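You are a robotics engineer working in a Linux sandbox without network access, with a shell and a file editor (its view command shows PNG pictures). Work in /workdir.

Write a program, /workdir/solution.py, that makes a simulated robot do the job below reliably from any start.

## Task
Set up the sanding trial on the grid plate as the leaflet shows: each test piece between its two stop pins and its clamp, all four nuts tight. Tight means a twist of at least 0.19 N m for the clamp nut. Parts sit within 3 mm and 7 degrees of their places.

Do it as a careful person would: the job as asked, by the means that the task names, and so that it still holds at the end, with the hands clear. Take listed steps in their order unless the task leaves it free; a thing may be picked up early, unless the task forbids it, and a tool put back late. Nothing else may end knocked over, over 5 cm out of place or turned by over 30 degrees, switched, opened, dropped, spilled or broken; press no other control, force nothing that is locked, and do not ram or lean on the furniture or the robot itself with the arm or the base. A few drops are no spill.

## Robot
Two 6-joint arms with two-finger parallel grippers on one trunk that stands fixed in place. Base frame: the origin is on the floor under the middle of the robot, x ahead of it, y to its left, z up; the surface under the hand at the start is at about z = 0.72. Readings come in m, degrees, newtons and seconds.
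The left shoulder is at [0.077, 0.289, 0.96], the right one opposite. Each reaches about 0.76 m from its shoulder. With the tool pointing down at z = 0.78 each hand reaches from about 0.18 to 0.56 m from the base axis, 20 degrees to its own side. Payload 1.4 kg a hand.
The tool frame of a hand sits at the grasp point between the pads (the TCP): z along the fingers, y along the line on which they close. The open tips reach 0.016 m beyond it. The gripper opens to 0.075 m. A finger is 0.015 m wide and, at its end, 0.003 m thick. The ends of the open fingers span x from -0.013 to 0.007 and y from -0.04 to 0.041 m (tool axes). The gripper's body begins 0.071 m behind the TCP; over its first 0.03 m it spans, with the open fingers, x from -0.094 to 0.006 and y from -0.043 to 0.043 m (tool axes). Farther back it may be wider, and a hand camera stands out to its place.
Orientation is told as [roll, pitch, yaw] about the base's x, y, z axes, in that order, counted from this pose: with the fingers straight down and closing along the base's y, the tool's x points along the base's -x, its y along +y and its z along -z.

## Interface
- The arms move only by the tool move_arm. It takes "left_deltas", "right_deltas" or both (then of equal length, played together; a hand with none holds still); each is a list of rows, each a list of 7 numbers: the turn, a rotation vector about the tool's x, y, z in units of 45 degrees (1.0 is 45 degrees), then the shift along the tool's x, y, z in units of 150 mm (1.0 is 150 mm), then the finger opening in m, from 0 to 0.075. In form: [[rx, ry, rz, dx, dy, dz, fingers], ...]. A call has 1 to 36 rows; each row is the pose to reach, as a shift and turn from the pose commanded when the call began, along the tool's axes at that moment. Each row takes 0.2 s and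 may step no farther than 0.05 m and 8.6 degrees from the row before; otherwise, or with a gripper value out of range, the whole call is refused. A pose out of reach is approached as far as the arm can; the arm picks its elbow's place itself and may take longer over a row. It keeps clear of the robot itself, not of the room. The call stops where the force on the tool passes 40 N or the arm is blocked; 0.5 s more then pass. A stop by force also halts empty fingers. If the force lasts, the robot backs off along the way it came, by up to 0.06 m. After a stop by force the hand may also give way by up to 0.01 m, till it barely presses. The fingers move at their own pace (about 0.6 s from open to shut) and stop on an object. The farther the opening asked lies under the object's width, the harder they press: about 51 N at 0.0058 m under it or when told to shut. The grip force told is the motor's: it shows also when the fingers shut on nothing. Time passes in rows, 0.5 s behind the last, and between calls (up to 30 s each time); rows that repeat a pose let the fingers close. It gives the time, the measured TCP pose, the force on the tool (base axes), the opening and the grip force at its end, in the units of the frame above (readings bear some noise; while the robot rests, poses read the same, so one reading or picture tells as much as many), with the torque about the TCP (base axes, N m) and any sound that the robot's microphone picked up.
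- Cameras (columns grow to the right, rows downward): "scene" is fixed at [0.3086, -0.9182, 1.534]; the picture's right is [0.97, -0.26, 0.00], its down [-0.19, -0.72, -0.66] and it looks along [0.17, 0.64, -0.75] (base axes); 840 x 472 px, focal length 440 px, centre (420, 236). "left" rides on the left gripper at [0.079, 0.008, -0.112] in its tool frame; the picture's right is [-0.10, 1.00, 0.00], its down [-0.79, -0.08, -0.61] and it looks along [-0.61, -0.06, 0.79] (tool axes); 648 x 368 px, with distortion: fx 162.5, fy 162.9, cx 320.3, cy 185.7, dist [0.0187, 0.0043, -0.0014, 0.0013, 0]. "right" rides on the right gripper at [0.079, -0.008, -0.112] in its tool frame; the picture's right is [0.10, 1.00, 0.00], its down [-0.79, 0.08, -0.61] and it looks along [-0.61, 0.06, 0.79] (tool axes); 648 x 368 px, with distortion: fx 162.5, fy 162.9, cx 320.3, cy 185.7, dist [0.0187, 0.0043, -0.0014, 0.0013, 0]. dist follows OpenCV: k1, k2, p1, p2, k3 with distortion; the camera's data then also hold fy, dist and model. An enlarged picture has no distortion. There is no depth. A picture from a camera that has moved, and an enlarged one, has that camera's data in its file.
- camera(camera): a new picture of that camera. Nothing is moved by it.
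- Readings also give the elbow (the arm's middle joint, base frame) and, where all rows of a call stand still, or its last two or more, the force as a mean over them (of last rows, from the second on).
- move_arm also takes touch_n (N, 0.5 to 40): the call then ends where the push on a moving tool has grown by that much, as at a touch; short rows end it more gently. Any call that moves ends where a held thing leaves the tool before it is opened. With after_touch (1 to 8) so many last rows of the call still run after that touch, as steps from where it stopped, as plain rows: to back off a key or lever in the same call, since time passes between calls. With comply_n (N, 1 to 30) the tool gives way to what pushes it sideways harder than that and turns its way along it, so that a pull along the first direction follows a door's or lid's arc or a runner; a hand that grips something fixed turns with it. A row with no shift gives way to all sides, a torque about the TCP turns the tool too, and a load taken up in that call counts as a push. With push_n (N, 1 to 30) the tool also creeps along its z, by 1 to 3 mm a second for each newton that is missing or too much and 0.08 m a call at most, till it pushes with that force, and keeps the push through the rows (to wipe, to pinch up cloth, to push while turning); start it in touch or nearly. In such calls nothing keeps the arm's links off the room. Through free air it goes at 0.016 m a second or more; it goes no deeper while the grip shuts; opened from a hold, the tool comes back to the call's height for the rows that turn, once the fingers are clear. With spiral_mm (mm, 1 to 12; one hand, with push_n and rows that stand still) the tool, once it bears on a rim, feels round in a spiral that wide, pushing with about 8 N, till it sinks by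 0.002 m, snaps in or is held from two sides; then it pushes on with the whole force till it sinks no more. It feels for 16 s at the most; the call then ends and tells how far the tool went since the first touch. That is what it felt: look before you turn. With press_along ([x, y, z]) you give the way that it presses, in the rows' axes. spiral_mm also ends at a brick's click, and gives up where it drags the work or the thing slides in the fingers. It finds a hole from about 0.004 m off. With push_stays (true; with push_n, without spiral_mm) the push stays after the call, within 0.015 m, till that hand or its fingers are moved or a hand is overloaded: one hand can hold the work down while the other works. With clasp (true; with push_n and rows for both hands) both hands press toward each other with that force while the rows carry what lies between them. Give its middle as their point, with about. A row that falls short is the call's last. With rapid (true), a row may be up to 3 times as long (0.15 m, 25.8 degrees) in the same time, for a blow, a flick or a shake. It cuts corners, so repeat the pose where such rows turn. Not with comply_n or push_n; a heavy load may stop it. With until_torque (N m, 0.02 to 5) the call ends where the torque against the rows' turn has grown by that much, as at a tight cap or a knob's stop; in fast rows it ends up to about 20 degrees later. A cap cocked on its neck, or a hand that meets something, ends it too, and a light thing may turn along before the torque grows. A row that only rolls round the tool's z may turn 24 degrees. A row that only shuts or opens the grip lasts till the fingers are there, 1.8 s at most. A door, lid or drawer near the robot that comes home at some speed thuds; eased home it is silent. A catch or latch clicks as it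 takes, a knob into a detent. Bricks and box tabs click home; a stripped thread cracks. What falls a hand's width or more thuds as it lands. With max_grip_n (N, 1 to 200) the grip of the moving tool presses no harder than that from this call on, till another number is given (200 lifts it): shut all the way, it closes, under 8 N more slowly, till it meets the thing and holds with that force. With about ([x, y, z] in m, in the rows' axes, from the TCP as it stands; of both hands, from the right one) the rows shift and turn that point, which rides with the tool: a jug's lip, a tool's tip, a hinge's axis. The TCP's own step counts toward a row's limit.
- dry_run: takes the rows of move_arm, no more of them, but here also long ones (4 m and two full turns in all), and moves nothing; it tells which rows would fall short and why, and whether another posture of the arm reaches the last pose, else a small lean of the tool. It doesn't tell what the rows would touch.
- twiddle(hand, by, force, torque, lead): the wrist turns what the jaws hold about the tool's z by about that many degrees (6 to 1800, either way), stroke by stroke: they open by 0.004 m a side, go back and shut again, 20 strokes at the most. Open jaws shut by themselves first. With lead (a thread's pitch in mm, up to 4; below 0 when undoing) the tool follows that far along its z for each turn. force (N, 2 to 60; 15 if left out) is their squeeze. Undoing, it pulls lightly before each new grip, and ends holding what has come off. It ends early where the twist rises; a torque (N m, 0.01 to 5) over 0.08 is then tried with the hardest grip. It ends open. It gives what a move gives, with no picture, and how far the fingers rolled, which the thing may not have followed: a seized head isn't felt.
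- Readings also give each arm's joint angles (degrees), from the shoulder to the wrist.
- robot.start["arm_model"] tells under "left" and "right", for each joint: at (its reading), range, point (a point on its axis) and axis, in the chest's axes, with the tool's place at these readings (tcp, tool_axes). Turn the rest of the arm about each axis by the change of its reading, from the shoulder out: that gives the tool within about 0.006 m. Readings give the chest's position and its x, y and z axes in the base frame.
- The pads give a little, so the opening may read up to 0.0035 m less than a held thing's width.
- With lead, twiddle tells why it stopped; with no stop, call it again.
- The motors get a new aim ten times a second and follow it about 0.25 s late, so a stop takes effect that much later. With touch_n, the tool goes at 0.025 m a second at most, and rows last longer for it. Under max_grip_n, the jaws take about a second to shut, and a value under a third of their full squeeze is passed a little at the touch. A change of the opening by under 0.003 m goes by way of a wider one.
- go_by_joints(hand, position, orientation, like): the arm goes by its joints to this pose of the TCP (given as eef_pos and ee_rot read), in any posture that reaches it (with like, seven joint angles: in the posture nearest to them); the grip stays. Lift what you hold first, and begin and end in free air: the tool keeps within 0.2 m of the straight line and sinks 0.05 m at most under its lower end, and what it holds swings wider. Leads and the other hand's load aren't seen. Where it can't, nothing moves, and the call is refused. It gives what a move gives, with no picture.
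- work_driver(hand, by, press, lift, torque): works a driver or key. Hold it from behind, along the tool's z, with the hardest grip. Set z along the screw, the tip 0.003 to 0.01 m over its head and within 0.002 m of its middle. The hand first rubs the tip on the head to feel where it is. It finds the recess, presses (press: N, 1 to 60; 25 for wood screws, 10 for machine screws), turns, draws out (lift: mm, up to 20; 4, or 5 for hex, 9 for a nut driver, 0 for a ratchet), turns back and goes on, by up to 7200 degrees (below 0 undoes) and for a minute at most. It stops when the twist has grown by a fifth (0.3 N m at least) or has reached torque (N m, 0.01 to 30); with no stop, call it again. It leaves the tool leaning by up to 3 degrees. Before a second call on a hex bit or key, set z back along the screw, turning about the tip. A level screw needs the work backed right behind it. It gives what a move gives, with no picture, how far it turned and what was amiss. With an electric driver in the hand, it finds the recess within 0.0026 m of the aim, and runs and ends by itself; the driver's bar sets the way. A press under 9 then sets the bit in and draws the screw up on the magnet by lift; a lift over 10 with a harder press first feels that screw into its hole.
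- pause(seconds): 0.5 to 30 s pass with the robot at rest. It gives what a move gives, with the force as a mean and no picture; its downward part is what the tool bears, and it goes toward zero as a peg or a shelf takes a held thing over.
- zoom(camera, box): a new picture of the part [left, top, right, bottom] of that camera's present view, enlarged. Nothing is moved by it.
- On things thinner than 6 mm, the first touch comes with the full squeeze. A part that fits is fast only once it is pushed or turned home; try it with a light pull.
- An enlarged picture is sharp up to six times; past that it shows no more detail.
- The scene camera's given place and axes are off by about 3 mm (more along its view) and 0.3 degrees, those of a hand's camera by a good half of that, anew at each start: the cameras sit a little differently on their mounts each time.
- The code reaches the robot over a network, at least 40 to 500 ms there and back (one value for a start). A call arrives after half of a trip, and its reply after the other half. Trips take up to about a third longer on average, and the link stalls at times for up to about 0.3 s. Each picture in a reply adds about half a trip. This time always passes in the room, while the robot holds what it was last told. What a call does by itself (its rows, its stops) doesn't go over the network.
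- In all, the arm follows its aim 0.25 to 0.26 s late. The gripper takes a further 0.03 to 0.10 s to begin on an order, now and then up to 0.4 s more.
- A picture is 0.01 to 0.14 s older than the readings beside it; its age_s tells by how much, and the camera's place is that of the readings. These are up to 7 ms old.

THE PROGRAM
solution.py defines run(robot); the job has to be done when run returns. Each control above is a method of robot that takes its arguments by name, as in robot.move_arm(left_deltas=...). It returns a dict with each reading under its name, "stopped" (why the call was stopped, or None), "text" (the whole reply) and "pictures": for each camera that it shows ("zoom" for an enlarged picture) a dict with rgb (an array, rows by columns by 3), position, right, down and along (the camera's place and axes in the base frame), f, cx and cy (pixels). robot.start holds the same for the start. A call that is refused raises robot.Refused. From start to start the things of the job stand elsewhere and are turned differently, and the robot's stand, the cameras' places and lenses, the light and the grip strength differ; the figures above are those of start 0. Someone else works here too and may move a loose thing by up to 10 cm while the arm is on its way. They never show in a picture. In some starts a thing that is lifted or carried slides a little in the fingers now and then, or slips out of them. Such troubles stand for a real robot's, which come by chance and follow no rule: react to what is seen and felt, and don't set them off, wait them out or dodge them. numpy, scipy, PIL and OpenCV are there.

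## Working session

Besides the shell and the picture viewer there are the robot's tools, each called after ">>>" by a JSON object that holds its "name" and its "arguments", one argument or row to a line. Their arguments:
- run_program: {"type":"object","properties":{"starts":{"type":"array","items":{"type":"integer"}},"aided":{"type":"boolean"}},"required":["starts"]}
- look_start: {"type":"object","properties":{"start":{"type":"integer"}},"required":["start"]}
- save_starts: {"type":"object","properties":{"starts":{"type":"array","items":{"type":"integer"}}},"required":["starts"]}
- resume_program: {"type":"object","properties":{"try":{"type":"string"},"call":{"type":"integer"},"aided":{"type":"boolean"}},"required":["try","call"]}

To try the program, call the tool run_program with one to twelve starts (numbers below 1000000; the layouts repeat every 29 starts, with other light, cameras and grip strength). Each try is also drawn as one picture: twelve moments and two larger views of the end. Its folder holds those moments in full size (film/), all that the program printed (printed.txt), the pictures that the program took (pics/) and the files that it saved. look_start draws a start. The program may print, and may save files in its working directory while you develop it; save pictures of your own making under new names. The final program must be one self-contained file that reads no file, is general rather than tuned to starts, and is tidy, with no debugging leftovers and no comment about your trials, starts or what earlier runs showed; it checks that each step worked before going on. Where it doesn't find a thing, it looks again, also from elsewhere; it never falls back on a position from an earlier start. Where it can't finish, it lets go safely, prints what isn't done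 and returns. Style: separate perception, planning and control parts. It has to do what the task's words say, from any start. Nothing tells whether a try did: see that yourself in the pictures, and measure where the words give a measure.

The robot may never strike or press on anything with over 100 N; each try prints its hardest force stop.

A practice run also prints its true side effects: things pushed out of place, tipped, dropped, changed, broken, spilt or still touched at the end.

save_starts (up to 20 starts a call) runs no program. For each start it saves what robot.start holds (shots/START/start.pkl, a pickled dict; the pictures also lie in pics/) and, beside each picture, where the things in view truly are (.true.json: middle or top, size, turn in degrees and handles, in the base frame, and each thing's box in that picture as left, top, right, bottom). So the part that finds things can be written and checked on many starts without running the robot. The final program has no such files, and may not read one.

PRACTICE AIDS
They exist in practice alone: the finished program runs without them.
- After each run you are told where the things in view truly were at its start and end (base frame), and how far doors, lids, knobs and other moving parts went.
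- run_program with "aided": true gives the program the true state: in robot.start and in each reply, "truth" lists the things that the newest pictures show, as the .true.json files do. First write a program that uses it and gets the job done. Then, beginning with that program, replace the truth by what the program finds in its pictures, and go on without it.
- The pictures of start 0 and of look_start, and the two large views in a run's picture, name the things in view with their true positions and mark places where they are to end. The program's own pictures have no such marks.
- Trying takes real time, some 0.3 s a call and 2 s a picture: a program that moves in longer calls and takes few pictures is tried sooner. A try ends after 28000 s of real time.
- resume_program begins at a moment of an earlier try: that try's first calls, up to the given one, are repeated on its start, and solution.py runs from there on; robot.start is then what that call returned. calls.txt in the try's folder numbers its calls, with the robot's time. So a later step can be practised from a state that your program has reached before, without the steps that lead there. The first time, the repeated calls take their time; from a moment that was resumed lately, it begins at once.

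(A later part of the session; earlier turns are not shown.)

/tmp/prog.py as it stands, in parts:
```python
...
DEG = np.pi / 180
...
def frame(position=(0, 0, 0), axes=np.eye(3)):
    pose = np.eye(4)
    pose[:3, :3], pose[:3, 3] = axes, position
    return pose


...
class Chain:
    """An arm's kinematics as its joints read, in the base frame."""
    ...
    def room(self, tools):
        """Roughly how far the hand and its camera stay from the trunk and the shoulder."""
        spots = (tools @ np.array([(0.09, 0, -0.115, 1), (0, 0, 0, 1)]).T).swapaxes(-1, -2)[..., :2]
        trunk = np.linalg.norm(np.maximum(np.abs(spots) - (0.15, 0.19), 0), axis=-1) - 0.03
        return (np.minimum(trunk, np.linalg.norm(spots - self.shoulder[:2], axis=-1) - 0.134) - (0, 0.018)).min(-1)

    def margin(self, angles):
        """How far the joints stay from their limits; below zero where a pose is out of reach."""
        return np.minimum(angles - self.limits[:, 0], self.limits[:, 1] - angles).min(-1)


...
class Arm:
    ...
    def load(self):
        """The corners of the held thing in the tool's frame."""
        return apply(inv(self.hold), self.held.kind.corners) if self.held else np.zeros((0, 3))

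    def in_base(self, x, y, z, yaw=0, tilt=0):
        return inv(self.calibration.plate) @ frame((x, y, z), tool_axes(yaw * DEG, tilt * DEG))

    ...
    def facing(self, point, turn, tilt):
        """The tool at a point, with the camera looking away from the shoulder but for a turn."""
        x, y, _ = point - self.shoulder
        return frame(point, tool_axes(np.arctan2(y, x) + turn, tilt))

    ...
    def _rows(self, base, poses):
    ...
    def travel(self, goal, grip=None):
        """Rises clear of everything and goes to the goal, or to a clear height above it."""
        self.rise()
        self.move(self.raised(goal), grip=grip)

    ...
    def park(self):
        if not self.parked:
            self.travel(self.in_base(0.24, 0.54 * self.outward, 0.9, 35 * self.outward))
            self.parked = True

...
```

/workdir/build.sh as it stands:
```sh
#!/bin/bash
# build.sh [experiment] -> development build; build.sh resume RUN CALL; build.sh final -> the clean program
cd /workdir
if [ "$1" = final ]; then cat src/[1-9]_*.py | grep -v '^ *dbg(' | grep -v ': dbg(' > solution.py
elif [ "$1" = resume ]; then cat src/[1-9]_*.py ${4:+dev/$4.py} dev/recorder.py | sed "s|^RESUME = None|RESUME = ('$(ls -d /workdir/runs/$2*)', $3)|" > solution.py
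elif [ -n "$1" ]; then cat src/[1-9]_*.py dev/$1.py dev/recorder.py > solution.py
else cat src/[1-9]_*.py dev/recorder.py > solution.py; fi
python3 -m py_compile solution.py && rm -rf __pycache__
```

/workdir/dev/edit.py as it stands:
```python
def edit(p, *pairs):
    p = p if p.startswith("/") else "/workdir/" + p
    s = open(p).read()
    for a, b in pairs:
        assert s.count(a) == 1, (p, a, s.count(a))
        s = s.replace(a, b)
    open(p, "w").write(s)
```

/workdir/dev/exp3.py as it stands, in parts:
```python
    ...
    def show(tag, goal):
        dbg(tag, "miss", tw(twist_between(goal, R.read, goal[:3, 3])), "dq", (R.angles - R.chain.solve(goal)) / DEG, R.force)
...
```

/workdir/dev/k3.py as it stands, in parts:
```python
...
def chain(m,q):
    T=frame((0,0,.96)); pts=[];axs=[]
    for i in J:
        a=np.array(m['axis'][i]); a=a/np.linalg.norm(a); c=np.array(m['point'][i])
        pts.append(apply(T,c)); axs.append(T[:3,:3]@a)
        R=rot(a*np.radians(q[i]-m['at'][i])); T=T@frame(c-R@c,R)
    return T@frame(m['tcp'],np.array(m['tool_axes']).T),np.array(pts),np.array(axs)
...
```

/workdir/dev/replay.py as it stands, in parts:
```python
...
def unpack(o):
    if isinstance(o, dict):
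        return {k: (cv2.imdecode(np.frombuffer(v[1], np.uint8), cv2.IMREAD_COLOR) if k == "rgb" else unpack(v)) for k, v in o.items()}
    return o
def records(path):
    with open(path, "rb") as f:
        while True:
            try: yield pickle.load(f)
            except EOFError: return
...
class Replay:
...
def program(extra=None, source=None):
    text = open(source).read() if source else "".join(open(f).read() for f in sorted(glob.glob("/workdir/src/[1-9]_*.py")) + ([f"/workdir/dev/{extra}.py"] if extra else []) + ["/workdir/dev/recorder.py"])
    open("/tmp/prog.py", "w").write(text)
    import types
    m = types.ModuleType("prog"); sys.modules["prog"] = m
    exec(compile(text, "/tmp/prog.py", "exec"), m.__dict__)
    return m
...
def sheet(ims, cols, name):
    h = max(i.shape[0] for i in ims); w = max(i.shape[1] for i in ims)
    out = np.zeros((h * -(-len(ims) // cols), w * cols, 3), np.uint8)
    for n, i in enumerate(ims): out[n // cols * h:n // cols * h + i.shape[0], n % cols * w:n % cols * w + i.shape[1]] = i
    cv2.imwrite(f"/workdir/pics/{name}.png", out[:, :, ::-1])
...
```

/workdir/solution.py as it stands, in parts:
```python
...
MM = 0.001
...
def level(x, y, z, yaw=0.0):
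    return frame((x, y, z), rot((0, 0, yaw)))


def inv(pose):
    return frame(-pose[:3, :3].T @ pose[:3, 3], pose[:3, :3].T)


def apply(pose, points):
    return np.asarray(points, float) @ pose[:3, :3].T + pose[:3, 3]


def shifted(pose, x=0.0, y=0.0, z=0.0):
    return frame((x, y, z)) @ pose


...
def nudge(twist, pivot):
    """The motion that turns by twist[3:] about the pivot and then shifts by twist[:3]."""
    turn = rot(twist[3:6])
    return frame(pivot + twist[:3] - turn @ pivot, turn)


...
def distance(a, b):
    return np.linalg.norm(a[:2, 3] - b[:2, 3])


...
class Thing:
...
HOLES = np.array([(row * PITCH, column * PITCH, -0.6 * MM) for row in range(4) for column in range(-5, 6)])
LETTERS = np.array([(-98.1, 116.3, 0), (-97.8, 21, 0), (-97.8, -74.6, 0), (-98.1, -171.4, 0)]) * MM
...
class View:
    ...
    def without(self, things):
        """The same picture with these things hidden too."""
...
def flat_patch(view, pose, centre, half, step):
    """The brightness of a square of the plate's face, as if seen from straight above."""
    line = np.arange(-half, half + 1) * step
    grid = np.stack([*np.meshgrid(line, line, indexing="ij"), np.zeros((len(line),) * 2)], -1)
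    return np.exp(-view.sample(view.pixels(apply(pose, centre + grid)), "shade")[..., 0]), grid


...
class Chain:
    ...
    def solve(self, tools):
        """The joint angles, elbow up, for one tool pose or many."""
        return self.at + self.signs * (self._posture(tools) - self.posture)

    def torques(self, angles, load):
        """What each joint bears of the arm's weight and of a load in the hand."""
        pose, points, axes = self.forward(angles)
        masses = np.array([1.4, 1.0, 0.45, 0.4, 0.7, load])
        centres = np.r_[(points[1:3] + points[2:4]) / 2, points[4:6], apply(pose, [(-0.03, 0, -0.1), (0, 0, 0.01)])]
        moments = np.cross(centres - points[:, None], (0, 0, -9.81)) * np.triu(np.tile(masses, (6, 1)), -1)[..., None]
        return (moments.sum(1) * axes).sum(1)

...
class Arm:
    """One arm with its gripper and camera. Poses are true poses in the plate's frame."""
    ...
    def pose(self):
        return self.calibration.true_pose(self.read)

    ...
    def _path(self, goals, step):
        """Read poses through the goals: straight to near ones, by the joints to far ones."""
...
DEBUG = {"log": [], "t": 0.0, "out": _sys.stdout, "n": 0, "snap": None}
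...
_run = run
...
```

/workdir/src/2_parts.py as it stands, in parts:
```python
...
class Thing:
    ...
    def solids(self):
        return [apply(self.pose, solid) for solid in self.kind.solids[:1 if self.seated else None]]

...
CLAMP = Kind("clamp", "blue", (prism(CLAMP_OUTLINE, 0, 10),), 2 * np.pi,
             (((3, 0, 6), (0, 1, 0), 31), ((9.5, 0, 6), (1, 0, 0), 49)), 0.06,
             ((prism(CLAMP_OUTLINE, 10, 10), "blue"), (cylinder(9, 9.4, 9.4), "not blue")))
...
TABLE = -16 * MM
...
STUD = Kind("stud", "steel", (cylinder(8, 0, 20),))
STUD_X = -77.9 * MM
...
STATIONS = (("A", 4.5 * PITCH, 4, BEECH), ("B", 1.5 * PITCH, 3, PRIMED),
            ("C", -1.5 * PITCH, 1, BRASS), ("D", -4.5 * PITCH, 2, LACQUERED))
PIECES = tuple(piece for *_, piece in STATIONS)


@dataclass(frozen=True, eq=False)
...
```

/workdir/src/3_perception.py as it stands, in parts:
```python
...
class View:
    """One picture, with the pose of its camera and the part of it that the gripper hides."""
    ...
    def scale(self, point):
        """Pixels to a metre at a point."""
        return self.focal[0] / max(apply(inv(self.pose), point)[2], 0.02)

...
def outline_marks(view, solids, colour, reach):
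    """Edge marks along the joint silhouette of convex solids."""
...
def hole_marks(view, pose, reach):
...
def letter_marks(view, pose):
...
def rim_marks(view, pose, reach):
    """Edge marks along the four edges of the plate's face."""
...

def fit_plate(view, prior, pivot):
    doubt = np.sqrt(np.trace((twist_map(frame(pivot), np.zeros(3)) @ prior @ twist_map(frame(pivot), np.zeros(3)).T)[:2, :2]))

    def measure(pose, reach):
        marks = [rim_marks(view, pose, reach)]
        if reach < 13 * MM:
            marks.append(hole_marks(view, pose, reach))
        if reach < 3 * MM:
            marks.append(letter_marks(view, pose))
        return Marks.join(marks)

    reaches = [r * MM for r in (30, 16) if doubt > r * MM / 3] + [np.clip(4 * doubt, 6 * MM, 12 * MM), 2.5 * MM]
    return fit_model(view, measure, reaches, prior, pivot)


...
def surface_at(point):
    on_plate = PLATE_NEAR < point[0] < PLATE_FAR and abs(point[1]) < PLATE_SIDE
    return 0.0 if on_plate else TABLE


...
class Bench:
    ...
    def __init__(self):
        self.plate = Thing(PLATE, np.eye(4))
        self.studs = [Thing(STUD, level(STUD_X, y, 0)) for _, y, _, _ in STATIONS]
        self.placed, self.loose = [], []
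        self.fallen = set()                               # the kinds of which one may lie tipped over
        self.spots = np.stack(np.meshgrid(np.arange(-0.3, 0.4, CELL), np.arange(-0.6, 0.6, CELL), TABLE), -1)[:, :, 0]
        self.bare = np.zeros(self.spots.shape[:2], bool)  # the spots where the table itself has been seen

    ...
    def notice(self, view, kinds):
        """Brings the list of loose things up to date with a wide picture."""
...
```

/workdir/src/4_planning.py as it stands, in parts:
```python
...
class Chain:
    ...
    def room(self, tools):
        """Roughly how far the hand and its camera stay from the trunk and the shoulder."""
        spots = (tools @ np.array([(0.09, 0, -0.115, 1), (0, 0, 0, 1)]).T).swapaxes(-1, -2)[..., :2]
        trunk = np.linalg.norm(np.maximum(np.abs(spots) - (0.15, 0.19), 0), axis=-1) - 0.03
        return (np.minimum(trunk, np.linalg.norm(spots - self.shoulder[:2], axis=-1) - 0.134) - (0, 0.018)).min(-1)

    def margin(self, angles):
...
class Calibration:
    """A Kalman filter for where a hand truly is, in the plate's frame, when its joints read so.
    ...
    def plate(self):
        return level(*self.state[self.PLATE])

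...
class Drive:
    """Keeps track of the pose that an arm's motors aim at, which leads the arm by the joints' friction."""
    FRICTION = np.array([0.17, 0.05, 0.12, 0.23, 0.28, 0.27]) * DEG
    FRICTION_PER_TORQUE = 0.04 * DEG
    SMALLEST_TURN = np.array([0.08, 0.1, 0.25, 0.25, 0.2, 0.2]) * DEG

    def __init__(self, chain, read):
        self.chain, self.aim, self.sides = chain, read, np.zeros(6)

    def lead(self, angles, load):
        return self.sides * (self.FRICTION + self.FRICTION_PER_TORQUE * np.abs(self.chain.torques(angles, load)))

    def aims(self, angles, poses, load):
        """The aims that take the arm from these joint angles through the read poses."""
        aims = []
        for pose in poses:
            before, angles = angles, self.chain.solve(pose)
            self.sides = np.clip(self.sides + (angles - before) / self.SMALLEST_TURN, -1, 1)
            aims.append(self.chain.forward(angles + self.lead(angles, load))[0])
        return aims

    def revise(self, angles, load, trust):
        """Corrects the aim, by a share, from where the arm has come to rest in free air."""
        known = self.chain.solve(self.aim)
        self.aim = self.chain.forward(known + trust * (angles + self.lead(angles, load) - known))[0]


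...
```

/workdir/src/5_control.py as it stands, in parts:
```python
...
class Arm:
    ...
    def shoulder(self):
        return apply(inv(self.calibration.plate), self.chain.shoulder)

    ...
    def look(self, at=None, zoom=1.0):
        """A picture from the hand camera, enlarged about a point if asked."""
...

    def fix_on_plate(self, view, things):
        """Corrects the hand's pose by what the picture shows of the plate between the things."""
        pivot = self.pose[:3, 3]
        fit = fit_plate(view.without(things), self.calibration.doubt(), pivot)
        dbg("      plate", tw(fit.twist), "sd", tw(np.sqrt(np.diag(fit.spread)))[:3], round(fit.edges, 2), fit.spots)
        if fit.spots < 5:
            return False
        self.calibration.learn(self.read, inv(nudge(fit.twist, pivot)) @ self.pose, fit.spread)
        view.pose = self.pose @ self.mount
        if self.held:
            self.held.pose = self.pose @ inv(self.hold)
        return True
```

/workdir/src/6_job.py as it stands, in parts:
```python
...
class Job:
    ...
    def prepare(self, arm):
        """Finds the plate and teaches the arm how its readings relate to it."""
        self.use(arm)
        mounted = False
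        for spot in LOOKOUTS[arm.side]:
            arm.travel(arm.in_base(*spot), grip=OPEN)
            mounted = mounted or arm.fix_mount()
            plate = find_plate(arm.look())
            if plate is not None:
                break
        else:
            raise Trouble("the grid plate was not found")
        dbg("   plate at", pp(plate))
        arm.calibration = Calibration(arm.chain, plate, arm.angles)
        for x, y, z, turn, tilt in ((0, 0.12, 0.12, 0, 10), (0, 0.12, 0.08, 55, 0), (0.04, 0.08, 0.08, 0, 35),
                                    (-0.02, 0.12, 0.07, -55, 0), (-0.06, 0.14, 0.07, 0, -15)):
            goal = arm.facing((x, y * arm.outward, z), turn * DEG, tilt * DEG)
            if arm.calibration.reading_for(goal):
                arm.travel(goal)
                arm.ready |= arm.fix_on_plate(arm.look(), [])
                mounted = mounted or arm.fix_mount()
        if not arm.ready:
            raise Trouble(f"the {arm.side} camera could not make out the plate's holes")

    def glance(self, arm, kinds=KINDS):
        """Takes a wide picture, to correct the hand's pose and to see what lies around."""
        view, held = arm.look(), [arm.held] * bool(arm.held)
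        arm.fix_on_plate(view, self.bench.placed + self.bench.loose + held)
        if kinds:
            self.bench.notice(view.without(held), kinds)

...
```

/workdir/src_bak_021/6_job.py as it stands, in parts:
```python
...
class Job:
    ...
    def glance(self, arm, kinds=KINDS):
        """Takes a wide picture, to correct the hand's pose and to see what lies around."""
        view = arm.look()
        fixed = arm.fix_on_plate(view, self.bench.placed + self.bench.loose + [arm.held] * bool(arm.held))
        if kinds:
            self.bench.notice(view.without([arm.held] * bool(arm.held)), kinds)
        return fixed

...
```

View /workdir/pics/show.png

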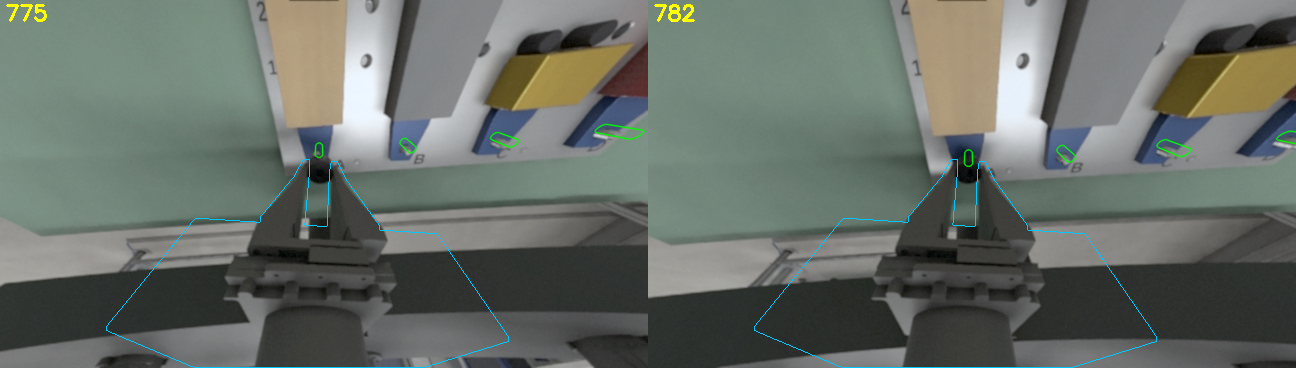

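```bash
cd /workdir && cat > /tmp/t.py <<'EOF'
import sys; sys.path.insert(0,'/workdir/dev')
from show import *
folder = glob.glob("/workdir/runs/025*")[0]
m = program(source=folder + "/solution.py"); m.DEBUG["out"] = open("/tmp/show.txt", "w")
rec=[]; fixes={}
mv=m.Arm.move; last={}
def move(self,*g,**k):
    poses=self._path(g,k.get("step",0.015)); prev=last.get(self.side,0); load=self.calibration.load
    mv(self,*g,**k)
    if load!=prev:
        a=self.chain.solve(poses[-1]); t=self.chain.torques(a,load)-self.chain.torques(a,prev)
        rec.append((m.DEBUG["n"],self.side,prev,load,(self.angles-a)/m.DEG,t))
    last[self.side]=load
m.Arm.move=move
fx=m.Arm.fix_on_plate
def fix(self,view,things):
    import copy
    v=copy.copy(view); v.hidden=view.hidden.copy()
    fixes[m.DEBUG["n"]]=(v,[m.Thing(t.kind,t.pose.copy(),seated=t.seated) for t in things],self.calibration.doubt(),self.pose[:3,3].copy())
    if m.DEBUG["n"] not in (775,782): fixes.pop(m.DEBUG["n"])
    return fx(self,view,things)
m.Arm.fix_on_plate=fix
with contextlib.redirect_stdout(io.StringIO()):
    try: m._run(Replay(folder, m.DEBUG, stop=783))
    except (End, m.Trouble) as e: pass
np.set_printoptions(precision=2,suppress=True,linewidth=200)
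for r in rec:
    if max(r[2],r[3])>0.08: print(*r)
v,things,doubt,pivot=fixes[782]
w=v.without(things); pose=m.nudge(np.r_[-1e-3,3.2e-3,0.9e-3,0.56*m.DEG,.12*m.DEG,.18*m.DEG],pivot)
ims=[]
for h in list(m.HOLES[[8,19,5,16]])+list(m.LETTERS[:3]):
    p,_=m.flat_patch(w,pose,h,24,.4e-3); ims.append(cv2.resize(np.dstack([np.nan_to_num(p,nan=0)]*3).clip(0,255).astype(np.uint8),None,fx=3,fy=3))
sheet(ims,7,"show")
EOF
python3 /tmp/t.py
```

```text
390 left 0.0 0.15 [-0.04  0.2  -0.27 -0.23 -0.21 -0.05] [ 0.    0.36  0.2  -0.08  0.02  0.  ]
433 left 0.15 0.0 [-0.17 -0.7   0.55 -0.44 -0.21 -0.18] [ 0.   -0.65 -0.3   0.06 -0.05 -0.  ]
447 left 0.0 0.42 [ 0.04  0.88  0.59  0.7   0.14 -0.08] [ 0.    1.55  0.98  0.12 -0.01  0.  ]
495 left 0.42 0.0 [-0.03 -1.77 -0.46 -0.9   0.25  0.09] [ 0.   -2.11 -1.12 -0.09  0.06 -0.  ]
510 right 0.0 0.42 [-0.03  0.84  0.24 -1.11 -0.14  0.07] [ 0.    1.23  0.65 -0.21  0.07  0.01]
531 right 0.42 0.0 [-0.06 -1.05 -0.45  0.57 -0.17 -0.37] [ 0.   -1.24 -0.63  0.21 -0.07 -0.01]
548 left 0.0 0.1 [ 0.1   0.04  0.51 -0.24  0.09  0.29] [ 0.    0.5   0.27  0.03 -0.01  0.  ]
555 left 0.1 0.0 [ 0.15  0.34 -0.08 -0.74  0.09  0.29] [ 0.   -0.29 -0.21 -0.03 -0.    0.  ]
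570 right 0.0 0.1 [ 0.01 -0.84  1.25 -0.81 -0.11 -0.09] [ 0.    0.49  0.24 -0.01 -0.    0.  ]
595 right 0.1 0.0 [ 0.02 -0.55  0.39 -0.59  0.02 -0.22] [ 0.   -0.28 -0.18  0.01  0.   -0.  ]
```

View /workdir/pics/show.png

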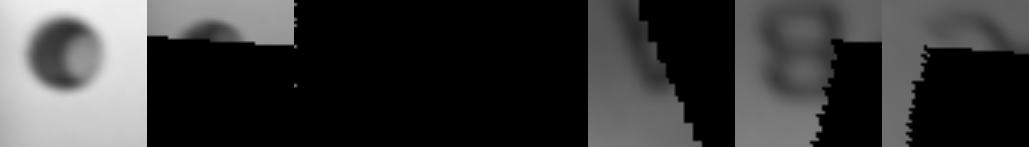

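```bash
cd /workdir && ls dev; grep -h "dry_run" runs/025_start7/dbg.txt | sed -n '1p;8p' | cut -c1-700; grep -h -A1 "fell short" runs/025_start7/dbg.txt | head -3 | cut -c1-300;  grep -h ">> move_arm" runs/025_start7/dbg.txt | tail -1 | cut -c1-600
```

```text
edit.py
exp1.py
exp2.py
exp3.py
exp4.py
exp5.py
exp6.py
exp7.py
exp8.py
exp9.py
fits.pkl
k1.py
k2.py
k3.py
m1.py
m10.py
m11.py
m12.py
m2.py
m3.py
m4.py
m5.py
m6.py
m7.py
m8.py
m9.py
plot.py
proto.py
recorder.py
refit.py
replay.py
show.py
snap.py
sum.sh
util.py
v1.py
v2.py
v3.py
v4.py
v5.py
#598 623s         >> dry_run ["right hand would fall short: row 16, 17, 18, 19, 20, 21, 22, 23, 24 (row 16: the arm would meet the robot's body; short by 0.006 m and 6.0 degrees; another posture of the arm reaches the last pose)"]
#882 906s         >> dry_run ["left hand would fall short: row 13, 14, 15, 16 (row 13: the arm would meet the robot's body; short by 0.014 m and 4.0 degrees; another posture of the arm reaches the last pose)"]
#1284 1240s !! the right arm fell short
#1284 1240s STEP nut A
--
#1304 1252s         >> move_arm ["right hand out of reach, approached as far as the arm can: row 1 (row 1: the arm would meet the robot's body; short by 0.008 m and 0.0 degrees)"]
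```

```bash
cd /workdir && cat > dev/exp10.py <<'EOF'

def run(robot):
    import re, pickle
    arm = Arm(robot, "right"); out = []
    for z in (0.735, 0.80):
        for tilt in (-30, 0, 25):
            for x in np.arange(0.12, 0.33, 0.025):
                for y in np.arange(-0.60, 0.16, 0.05):
                    tools = [arm.facing(np.array([x, y, z]), turn * DEG, tilt * DEG) for turn in np.arange(-120, 121, 15)]
                    tools = [t for t in tools if arm.chain.margin(arm.chain.solve(t)) > 2 * DEG]
                    if not tools: continue
                    lead = [frame((0.36, y, 0.85), tools[0][:3, :3])]
                    try: r = robot._robot.dry_run(right_deltas=arm._rows(arm.read, lead + tools))
                    except robot.Refused as e: print(e); continue
                    key = [k for k in r if "fall short" in k]
                    out.append((np.array(tools), r["text"]))
    pickle.dump(out, open("scan.pkl", "wb"))
EOF
./build.sh exp10
```

```text
(no output)
```

>>> {"name": "run_program", "arguments": {
  "starts": [0]
}}

```text
start 0: the program ran to its end; ended at 92 s after 803 calls; force stops 0; side effects: none; picture: runs/026_start0/film.png
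truly, at the start (base frame, m): beech test piece middle [0.341, 0.064, 0.734], turned -101.0 degrees; stop pin middle [0.5, -0.434, 0.743], turned -89.0 degrees; stop pin middle [0.5, -0.474, 0.743], turned -89.0 degrees; side clamp middle [0.296, -0.467, 0.725], turned -85.0 degrees; primed test piece middle [0.326, 0.16, 0.734], turned -88.0 degrees; stop pin middle [0.501, -0.514, 0.743], turned -89.0 degrees; stop pin middle [0.501, -0.554, 0.743], turned -89.0 degrees; side clamp middle [0.299, -0.53, 0.725], turned 115.0 degrees; brass test piece middle [0.599, 0.005, 0.734], turned 118.0 degrees; stop pin middle [0.54, -0.434, 0.743], turned -89.0 degrees; stop pin middle [0.54, -0.474, 0.743], turned -89.0 degrees; side clamp middle [0.415, -0.426, 0.725], turned -99.0 degrees; lacquered test piece middle [0.477, 0.156, 0.734], turned -118.0 degrees; stop pin middle [0.541, -0.514, 0.743], turned -89.0 degrees; stop pin middle [0.541, -0.554, 0.743], turned -89.0 degrees; side clamp middle [0.37, -0.52, 0.725], turned -94.0 degrees
truly, at the end (base frame, m): beech test piece middle [0.341, 0.064, 0.734], turned -101.0 degrees; stop pin middle [0.5, -0.434, 0.743], turned -89.0 degrees; stop pin middle [0.5, -0.474, 0.743], turned -89.0 degrees; side clamp middle [0.296, -0.467, 0.725], turned -85.0 degrees; primed test piece middle [0.326, 0.16, 0.734], turned -88.0 degrees; stop pin middle [0.501, -0.514, 0.743], turned -89.0 degrees; stop pin middle [0.501, -0.554, 0.743], turned -89.0 degrees; side clamp middle [0.299, -0.53, 0.725], turned 115.0 degrees; brass test piece middle [0.599, 0.005, 0.734], turned 118.0 degrees; stop pin middle [0.54, -0.434, 0.743], turned -89.0 degrees; stop pin middle [0.54, -0.474, 0.743], turned -89.0 degrees; side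 clamp middle [0.415, -0.426, 0.725], turned -99.0 degrees; lacquered test piece middle [0.477, 0.156, 0.734], turned -118.0 degrees; stop pin middle [0.541, -0.514, 0.743], turned -89.0 degrees; stop pin middle [0.541, -0.554, 0.743], turned -89.0 degrees; side clamp middle [0.37, -0.52, 0.725], turned -94.0 degrees
```

```bash
cd /workdir && cat > /tmp/scan.py <<'EOF'
import sys; sys.path.insert(0,'/workdir/dev')
from replay import *
import re, collections
m = program()
out = pickle.load(open("runs/026_start0/scan.pkl","rb"))
start = unpack(next(records("runs/026_start0/calls.pkl"))) if os.path.exists("runs/026_start0/calls.pkl") else None
ch = m.Chain(start["arm_model"]["right"], m.frame(start["chest position"], np.array(start["chest axes"]).T))
T=[];Y=[];why=collections.Counter()
for tools,text in out:
    g=re.search(r"fall short: row ([\d, ]+) \(row \d+: ([^;]+)",text)
    bad=set(int(a) for a in g.group(1).split(",")) if g else set()
    if g: why[g.group(2)]+=1
    for i,t in enumerate(tools): T.append(t); Y.append(i+2 in bad)
T=np.array(T);Y=np.array(Y); print(len(Y),Y.mean(),why)
np.savez("/tmp/scan.npz",T=T,Y=Y,sh=ch.shoulder)
r=ch.room(T)
for lo in range(-40,60,10):
    s=(r*1e3>=lo)&(r*1e3<lo+10); print(lo,s.sum(),round(Y[s].mean(),2) if s.any() else "")
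s=r>0.06; print(s.sum(),Y[s].mean())
# picture: one panel per z, tilt; a dial per spot
im=np.full((2*330,3*420,3),255,np.uint8)
for t,y in zip(T,Y):
    zi=int(t[2,3]>0.77); yaw=np.arctan2(-t[0,1],t[1,1]); f=np.array([np.cos(yaw),np.sin(yaw)]); tilt=np.degrees(np.arctan2(t[:2,2]@f,-t[2,2])); ti=int(tilt>-10)+int(tilt>10)
    u=ti*420+int((0.17-t[1,3])*520); v=zi*330+int((0.345-t[0,3])*1150)
    cv2.line(im,(u,v),(int(u-f[1]*11),int(v-f[0]*11)),(0,0,255) if y else (0,170,0),1)
cv2.imwrite("pics/show.png",im)
EOF
python3 /tmp/scan.py
```

```text
11714 0.5977462864947926 Counter({"the arm would meet the robot's body": 260, 'the arm would meet the other arm': 239, 'joint 6 at its end (1 is at the shoulder)': 159, 'joint 4 at its end (1 is at the shoulder)': 11})
-40 198 0.95
-30 1343 0.96
-20 247 0.8
-10 678 0.86
0 339 0.62
10 354 0.62
20 672 0.72
30 482 0.45
40 678 0.66
50 423 0.45
4798 0.30887869945810753
```

View /workdir/pics/show.png

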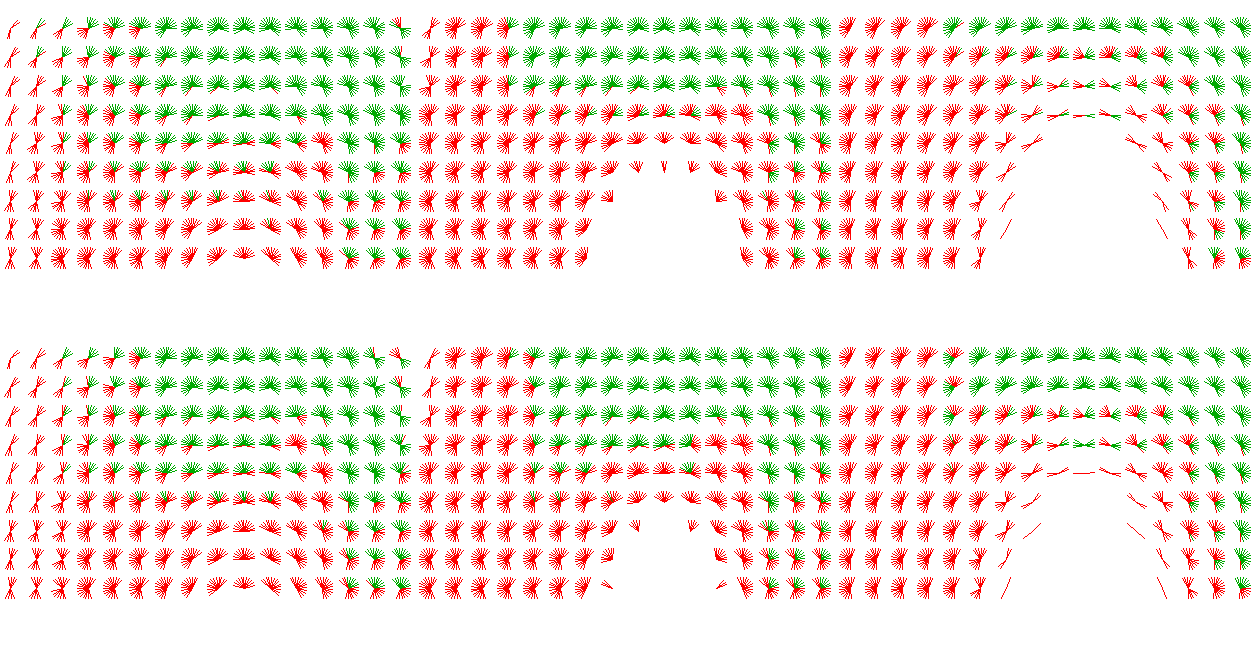

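```bash
cd /workdir && cat > dev/exp10.py <<'EOF'

def run(robot):
    import re, pickle
    Arm(robot, "left").park()
    arm = Arm(robot, "right"); out = []
    arm.travel(arm.in_base(0.36, -0.29, 0.86))
    for z in (0.735, 0.80):
        for tilt in (-30, 0, 25):
            for x in np.arange(0.145, 0.35, 0.025):
                for y in np.arange(-0.60, 0.16, 0.05):
                  for sign in (1, -1):
                    tools = [arm.facing(np.array([x, y, z]), sign * turn * DEG, tilt * DEG) for turn in np.arange(0, 106, 15)]
                    lead = [arm.facing(np.array([0.38, y * 0.8 - 0.05, 0.82]), 0, 0)]
                    tools = [t for t in tools if arm.chain.margin(arm.chain.solve(t)) > 4 * DEG]
                    if not tools: continue
                    try: r = robot._robot.dry_run(right_deltas=arm._rows(arm.drive.aim, lead + tools))
                    except robot.Refused as e: print(e); continue
                    out.append((np.array(tools), r["text"]))
    pickle.dump(out, open("scan.pkl", "wb"))
EOF
./build.sh exp10
```

```text
(no output)
```

>>> {"name": "run_program", "arguments": {
  "starts": [0]
}}

```text
start 0: the program ran to its end; ended at 192 s after 1634 calls; force stops 0; side effects: none; picture: runs/027_start0/film.png
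truly, at the start (base frame, m): beech test piece middle [0.341, 0.064, 0.734], turned -101.0 degrees; stop pin middle [0.5, -0.434, 0.743], turned -89.0 degrees; stop pin middle [0.5, -0.474, 0.743], turned -89.0 degrees; side clamp middle [0.296, -0.467, 0.725], turned -85.0 degrees; primed test piece middle [0.326, 0.16, 0.734], turned -88.0 degrees; stop pin middle [0.501, -0.514, 0.743], turned -89.0 degrees; stop pin middle [0.501, -0.554, 0.743], turned -89.0 degrees; side clamp middle [0.299, -0.53, 0.725], turned 115.0 degrees; brass test piece middle [0.599, 0.005, 0.734], turned 118.0 degrees; stop pin middle [0.54, -0.434, 0.743], turned -89.0 degrees; stop pin middle [0.54, -0.474, 0.743], turned -89.0 degrees; side clamp middle [0.415, -0.426, 0.725], turned -99.0 degrees; lacquered test piece middle [0.477, 0.156, 0.734], turned -118.0 degrees; stop pin middle [0.541, -0.514, 0.743], turned -89.0 degrees; stop pin middle [0.541, -0.554, 0.743], turned -89.0 degrees; side clamp middle [0.37, -0.52, 0.725], turned -94.0 degrees
truly, at the end (base frame, m): beech test piece middle [0.341, 0.064, 0.734], turned -101.0 degrees; stop pin middle [0.5, -0.434, 0.743], turned -89.0 degrees; stop pin middle [0.5, -0.474, 0.743], turned -89.0 degrees; side clamp middle [0.296, -0.467, 0.725], turned -85.0 degrees; primed test piece middle [0.326, 0.16, 0.734], turned -88.0 degrees; stop pin middle [0.501, -0.514, 0.743], turned -89.0 degrees; stop pin middle [0.501, -0.554, 0.743], turned -89.0 degrees; side clamp middle [0.299, -0.53, 0.725], turned 115.0 degrees; brass test piece middle [0.599, 0.005, 0.734], turned 118.0 degrees; stop pin middle [0.54, -0.434, 0.743], turned -89.0 degrees; stop pin middle [0.54, -0.474, 0.743], turned -89.0 degrees; side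 clamp middle [0.415, -0.426, 0.725], turned -99.0 degrees; lacquered test piece middle [0.477, 0.156, 0.734], turned -118.0 degrees; stop pin middle [0.541, -0.514, 0.743], turned -89.0 degrees; stop pin middle [0.541, -0.554, 0.743], turned -89.0 degrees; side clamp middle [0.37, -0.52, 0.725], turned -94.0 degrees
```

```bash
cd /workdir && sed -i 's/026_start0/027_start0/g; s/0.345-t/0.37-t/' /tmp/scan.py && python3 /tmp/scan.py
```

```text
11446 0.32282019919622573 Counter({"the arm would meet the robot's body": 635, 'joint 4 at its end (1 is at the shoulder)': 112})
-40 150 0.77
-30 1298 0.9
-20 233 0.55
-10 643 0.65
0 299 0.3
10 368 0.27
20 634 0.49
30 509 0.2
40 659 0.29
50 381 0.08
5478 0.0529390288426433
```

View /workdir/pics/show.png

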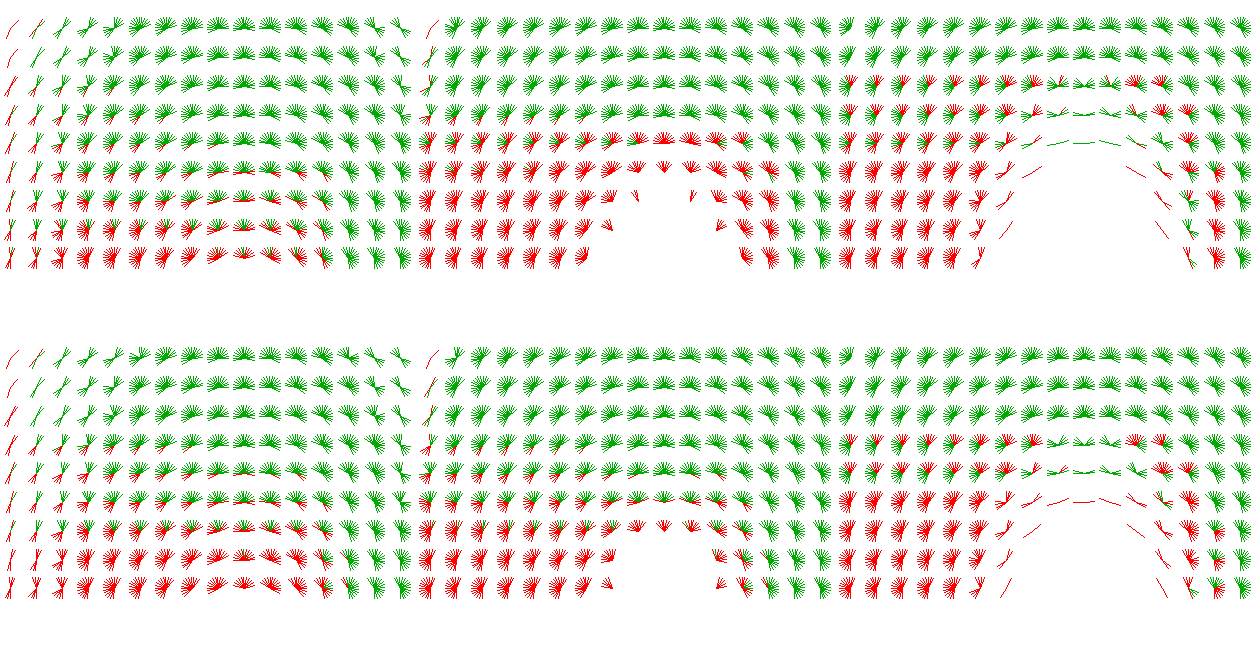

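```bash
cd /workdir && cat > /tmp/fit.py <<'EOF'
import sys; sys.path.insert(0,'/workdir/dev')
from replay import *
import re
from scipy.optimize import minimize
out = pickle.load(open("runs/027_start0/scan.pkl","rb"))
T=[];Y=[]
for tools,text in out:
    g=re.search(r"fall short: row ([\d, ]+) \(row \d+: ([^;]+)",text)
    if g and "joint" in g.group(2): continue
    bad=set(int(a) for a in g.group(1).split(",")) if g else set()
    for i,t in enumerate(tools): T.append(t); Y.append(i+2 in bad)
T=np.array(T);Y=np.array(Y); sh=np.load("/tmp/scan.npz")["sh"]; print(len(Y),Y.mean(),sh)
def room(p):
    X0,Y0,Z0,R=p[:4]; S=p[4:].reshape(-1,3)
    pts=np.einsum("nij,kj->nki",T[:,:3,:3],np.c_[S[:,0],0*S[:,0],S[:,1]])+T[:,None,:3,3]
    d=np.stack([pts[...,0]-X0,np.abs(pts[...,1])-Y0,pts[...,2]-Z0],-1)
    box=np.linalg.norm(np.maximum(d,0),axis=-1)+np.minimum(d.max(-1),0)
    col=np.linalg.norm(pts[...,:2]-sh[:2],axis=-1)-R
    return (np.minimum(box,col)-S[:,2]).min(1)
def loss(p): return np.mean(np.logaddexp(0,np.where(Y,1,-1)*np.clip(room(p),-.03,.03)/0.004))
p=np.r_[0.15,0.4,0.9,0.08, 0.09,-0.115,0.03, 0,0,0.03, -0.06,-0.1,0.04, 0,-0.2,0.05]
rng=np.random.default_rng(0); best=None
for k in range(5):
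    r=minimize(loss,p+(k>0)*rng.normal(0,.02,len(p)),method="Powell",options=dict(maxfev=2500,xtol=1e-3))
    print(round(r.fun,3),round(((room(r.x)<0)!=Y).mean(),3),np.round(r.x,3),flush=True)
    if best is None or r.fun<best.fun: best=r; p=r.x
rr=room(best.x)
for lo in range(-20,40,5):
    s=(rr*1e3>=lo)&(rr*1e3<lo+5); print(lo,s.sum(),round(Y[s].mean(),2),end=" | ")
EOF
timeout 560 python3 /tmp/fit.py
```

```text
10892 0.30444362835108335 [ 0.05978  -0.300024  0.9191  ]
0.195 0.053 [ 0.156  0.434  0.841 -3.538  0.08  -0.108  0.031 -0.036 -0.064  0.077
 -0.087 -0.05   0.051  0.048 -0.132  0.054]
0.177 0.053 [ 1.4900e-01  4.2800e-01  8.8400e-01 -5.1582e+01 -9.6700e-01 -1.9751e+01
 -1.3330e+01 -4.1000e-02 -6.1000e-02  8.2000e-02 -1.3700e-01 -5.2000e-02
  1.6000e-02  1.6000e-02 -1.6100e-01  8.2000e-02]
0.186 0.058 [ 1.16000e-01  4.05000e-01  8.60000e-01 -5.15750e+01 -9.80000e-01
 -1.97530e+01 -1.33140e+01 -4.30000e-02 -5.70000e-02  1.18000e-01
  1.89530e+01  1.69866e+02 -1.20702e+02  1.30000e-02 -1.54000e-01
  1.19000e-01]
0.266 0.074 [ 1.5100e-01  4.3100e-01  2.6090e+00 -5.1606e+01 -9.6700e-01 -1.9738e+01
 -1.3356e+01 -4.6000e-02 -4.9000e-02  7.9000e-02 -9.4000e-02 -1.4100e-01
 -3.3952e+01  3.0000e-03 -1.5200e-01  7.5000e-02]
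0.187 0.059 [ 1.1400e-01  4.0500e-01  8.6100e-01 -5.1556e+01 -9.5500e-01 -1.9795e+01
 -1.3329e+01 -4.5000e-02 -5.5000e-02  1.2000e-01  7.3820e+00  1.0910e+00
 -1.2537e+01  1.5000e-02 -1.5900e-01  1.2100e-01]
-20 194 0.87 | -15 243 0.86 | -10 187 0.71 | -5 231 0.66 | 0 358 0.44 | 5 257 0.19 | 10 315 0.1 | 15 221 0.1 | 20 272 0.06 | 25 318 0.02 | 30 342 0.02 | 35 292 0.04 | 
```

```bash
cd /workdir && cat > /tmp/e.py <<'EOF'
import sys; sys.path.insert(0,'/workdir/dev')
from edit import edit
edit('src/3_perception.py',
('''def fit_plate(view, prior, pivot):
    doubt =''','''def fit_plate(view, things, clamps, prior, pivot):
    """Fits the plate, as far as it shows between the things, and the clamps that sit on its studs."""
    view = view.without([thing for thing in things if thing not in clamps])
    face = view.without(clamps)
    outlines = [apply(shifted(clamp.pose, *min((stud - clamp.pose[:3, 3] for stud in STUD_FEET), key=np.linalg.norm)), solid)
                for clamp in clamps for solid in (CLAMP.solids[0], CLAMP.faces[0][0])
                if distance(clamp.pose, view.pose) < 0.2]
    doubt ='''),
('''        marks = [rim_marks(view, pose, reach)]
        if reach < 13 * MM:
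            marks.append(hole_marks(view, pose, reach))
        if reach < 3 * MM:
            marks.append(letter_marks(view, pose))
''','''        marks = [rim_marks(face, pose, reach)]
        if reach < 13 * MM:
            marks.append(hole_marks(face, pose, reach))
            for solid in outlines:
                marks.append(outline_marks(view, [apply(pose, solid)], "blue", max(2, reach * view.scale(solid[0]))))
                marks[-1].noise *= 3
        if reach < 3 * MM:
            marks.append(letter_marks(face, pose))
'''),
('''self.studs = [Thing(STUD, level(STUD_X, y, 0)) for _, y, _, _ in STATIONS]''','''self.studs = [Thing(STUD, frame(foot)) for foot in STUD_FEET]'''))
edit('src/2_parts.py',
('''PIECES = tuple(piece for *_, piece in STATIONS)
''','''PIECES = tuple(piece for *_, piece in STATIONS)
STUD_FEET = np.array([(STUD_X, y, 0) for _, y, _, _ in STATIONS])
'''))
edit('src/4_planning.py',
('''        """Roughly how far the hand and its camera stay from the trunk and the shoulder."""
        spots = (tools @ np.array([(0.09, 0, -0.115, 1), (0, 0, 0, 1)]).T).swapaxes(-1, -2)[..., :2]
        trunk = np.linalg.norm(np.maximum(np.abs(spots) - (0.15, 0.19), 0), axis=-1) - 0.03
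        return (np.minimum(trunk, np.linalg.norm(spots - self.shoulder[:2], axis=-1) - 0.134) - (0, 0.018)).min(-1)
''','''        """Roughly how far the hand and its camera stay from the robot's body."""
        balls = np.array([(80, 0, -108, 31), (48, 0, -132, 54), (-36, 0, -64, 77), (-87, 0, -50, 51)]) * MM
        centres = balls[:, :3] @ tools[..., :3, :3].swapaxes(-1, -2) + tools[..., None, :3, 3]
        return (np.linalg.norm(np.maximum(np.abs(centres) - (0.156, 0.434, 0.841), 0), axis=-1) - balls[:, 3]).min(-1)
'''),
('''    SMALLEST_TURN =''','''    STIFFNESS = np.array([80, 80, 80, 10, 10, 10])
    SMALLEST_TURN ='''),
('''        return self.sides * (self.FRICTION + self.FRICTION_PER_TORQUE * np.abs(self.chain.torques(angles, load)))
''','''        torques = self.chain.torques(angles, load)
        sag = (torques - self.chain.torques(angles, 0.0)) / self.STIFFNESS
        return self.sides * (self.FRICTION + self.FRICTION_PER_TORQUE * np.abs(torques)) - sag
'''),
('''which leads the arm by the joints' friction."""''','''which leads the arm by its friction and its load."""'''))
edit('src/5_control.py',
('''    def fix_on_plate(self, view, things):
        """Corrects the hand's pose by what the picture shows of the plate between the things."""
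        pivot = self.pose[:3, 3]
        fit = fit_plate(view.without(things), self.calibration.doubt(), pivot)
''','''    def fix_on_plate(self, view, bench):
        """Corrects the hand's pose by what the picture shows of the plate."""
        pivot = self.pose[:3, 3]
        things = bench.studs + bench.placed + bench.loose + [self.held] * bool(self.held)
        fit = fit_plate(view, things, [t for t in bench.placed if t.kind is CLAMP], self.calibration.doubt(), pivot)
'''),
('''        if fit.spots < 5:
''','''        if fit.spots < 5 and not (self.ready and fit.edges > 0.5 and surface_at(pivot) > TABLE):
'''))
edit('src/6_job.py',
('arm.fix_on_plate(arm.look(), [])','arm.fix_on_plate(arm.look(), self.bench)'),
('''        view, held = arm.look(), [arm.held] * bool(arm.held)
        arm.fix_on_plate(view, self.bench.placed + self.bench.loose + held)
        if kinds:
            self.bench.notice(view.without(held), kinds)''','''        view = arm.look()
        arm.fix_on_plate(view, self.bench)
        if kinds:
            self.bench.notice(view.without([arm.held] * bool(arm.held)), kinds)'''))
EOF
python3 /tmp/e.py && cat > dev/extract.py <<'EOF'
"""extract.py RUN LAST : plate measurements with a broad prior, for tuning the filter."""
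import sys; sys.path.insert(0,'/workdir/dev')
from replay import *
import io, contextlib
folder = sorted(glob.glob("/workdir/runs/" + sys.argv[1] + "*"))[0]
new = program(); new.DEBUG["out"] = open("/dev/null", "w")
m = program(source=folder + "/solution.py"); m.DEBUG["out"] = open("/dev/null", "w")
ev = []
def conv(t): return new.Thing([k for k in new.__dict__.values() if isinstance(k, new.Kind) and k.name == t.kind.name][0], t.pose.copy(), seated=t.seated)
note, fix, cinit, jinit = m.Arm._note, m.Arm.fix_on_plate, m.Calibration.__init__, m.Job.__init__
def note2(self, reply):
    r = note(self, reply)
    if self.calibration: ev.append(("follow", self.side, self.angles.copy(), self.calibration.load))
    return r
job = []
def jinit2(self, robot): jinit(self, robot); job.append(self)
def fix2(self, view, *a):
    first = not self.ready; plate = self.calibration.plate
    ok = fix(self, view, *a); b = job[0].bench
    v = new.View.__new__(new.View); v.__dict__.update(view.__dict__); v.pose = self.pose @ self.mount
    things = [conv(t) for t in b.studs + b.placed + b.loose]; clamps = [t for t in things[4:4 + len(b.placed)] if t.kind is new.CLAMP]
    prior = np.diag([3e-3] * 3 + [1.0 * m.DEG] * 3) ** 2; pivot = self.pose[:3, 3]
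    held = [conv(self.held)] if self.held else []
    fit = new.fit_plate(v, things + held, clamps, prior, pivot)
    ev.append(("fix", self.side, m.DEBUG["n"], first, plate, self.read.copy(), m.inv(m.nudge(fit.twist, pivot)) @ self.pose, fit.spread, fit.edges, fit.spots, len(clamps), fit.twist))
    return ok
m.Arm._note, m.Arm.fix_on_plate, m.Job.__init__ = note2, fix2, jinit2
rp = Replay(folder, m.DEBUG, stop=int(sys.argv[2]))
with contextlib.redirect_stdout(io.StringIO()):
    try: m._run(rp)
    except (End, m.Trouble) as e: print(e, file=sys.stderr)
start = {k: rp.start[k] for k in ("arm_model", "chest position", "chest axes")} if "arm_model" in rp.start else None
pickle.dump((start, ev), open("/workdir/dev/ev_%s.pkl" % sys.argv[1], "wb")); print(sys.argv[1], len(ev))
EOF
(python3 dev/extract.py 022_start7 378; python3 dev/extract.py 022_start3 420) & (python3 dev/extract.py 025 1280;  python3 dev/extract.py 022_start12 348); wait
```

```text
022_start7 305
025 645
022_start3 341
022_start12 277stop
stop
stop
stop
```

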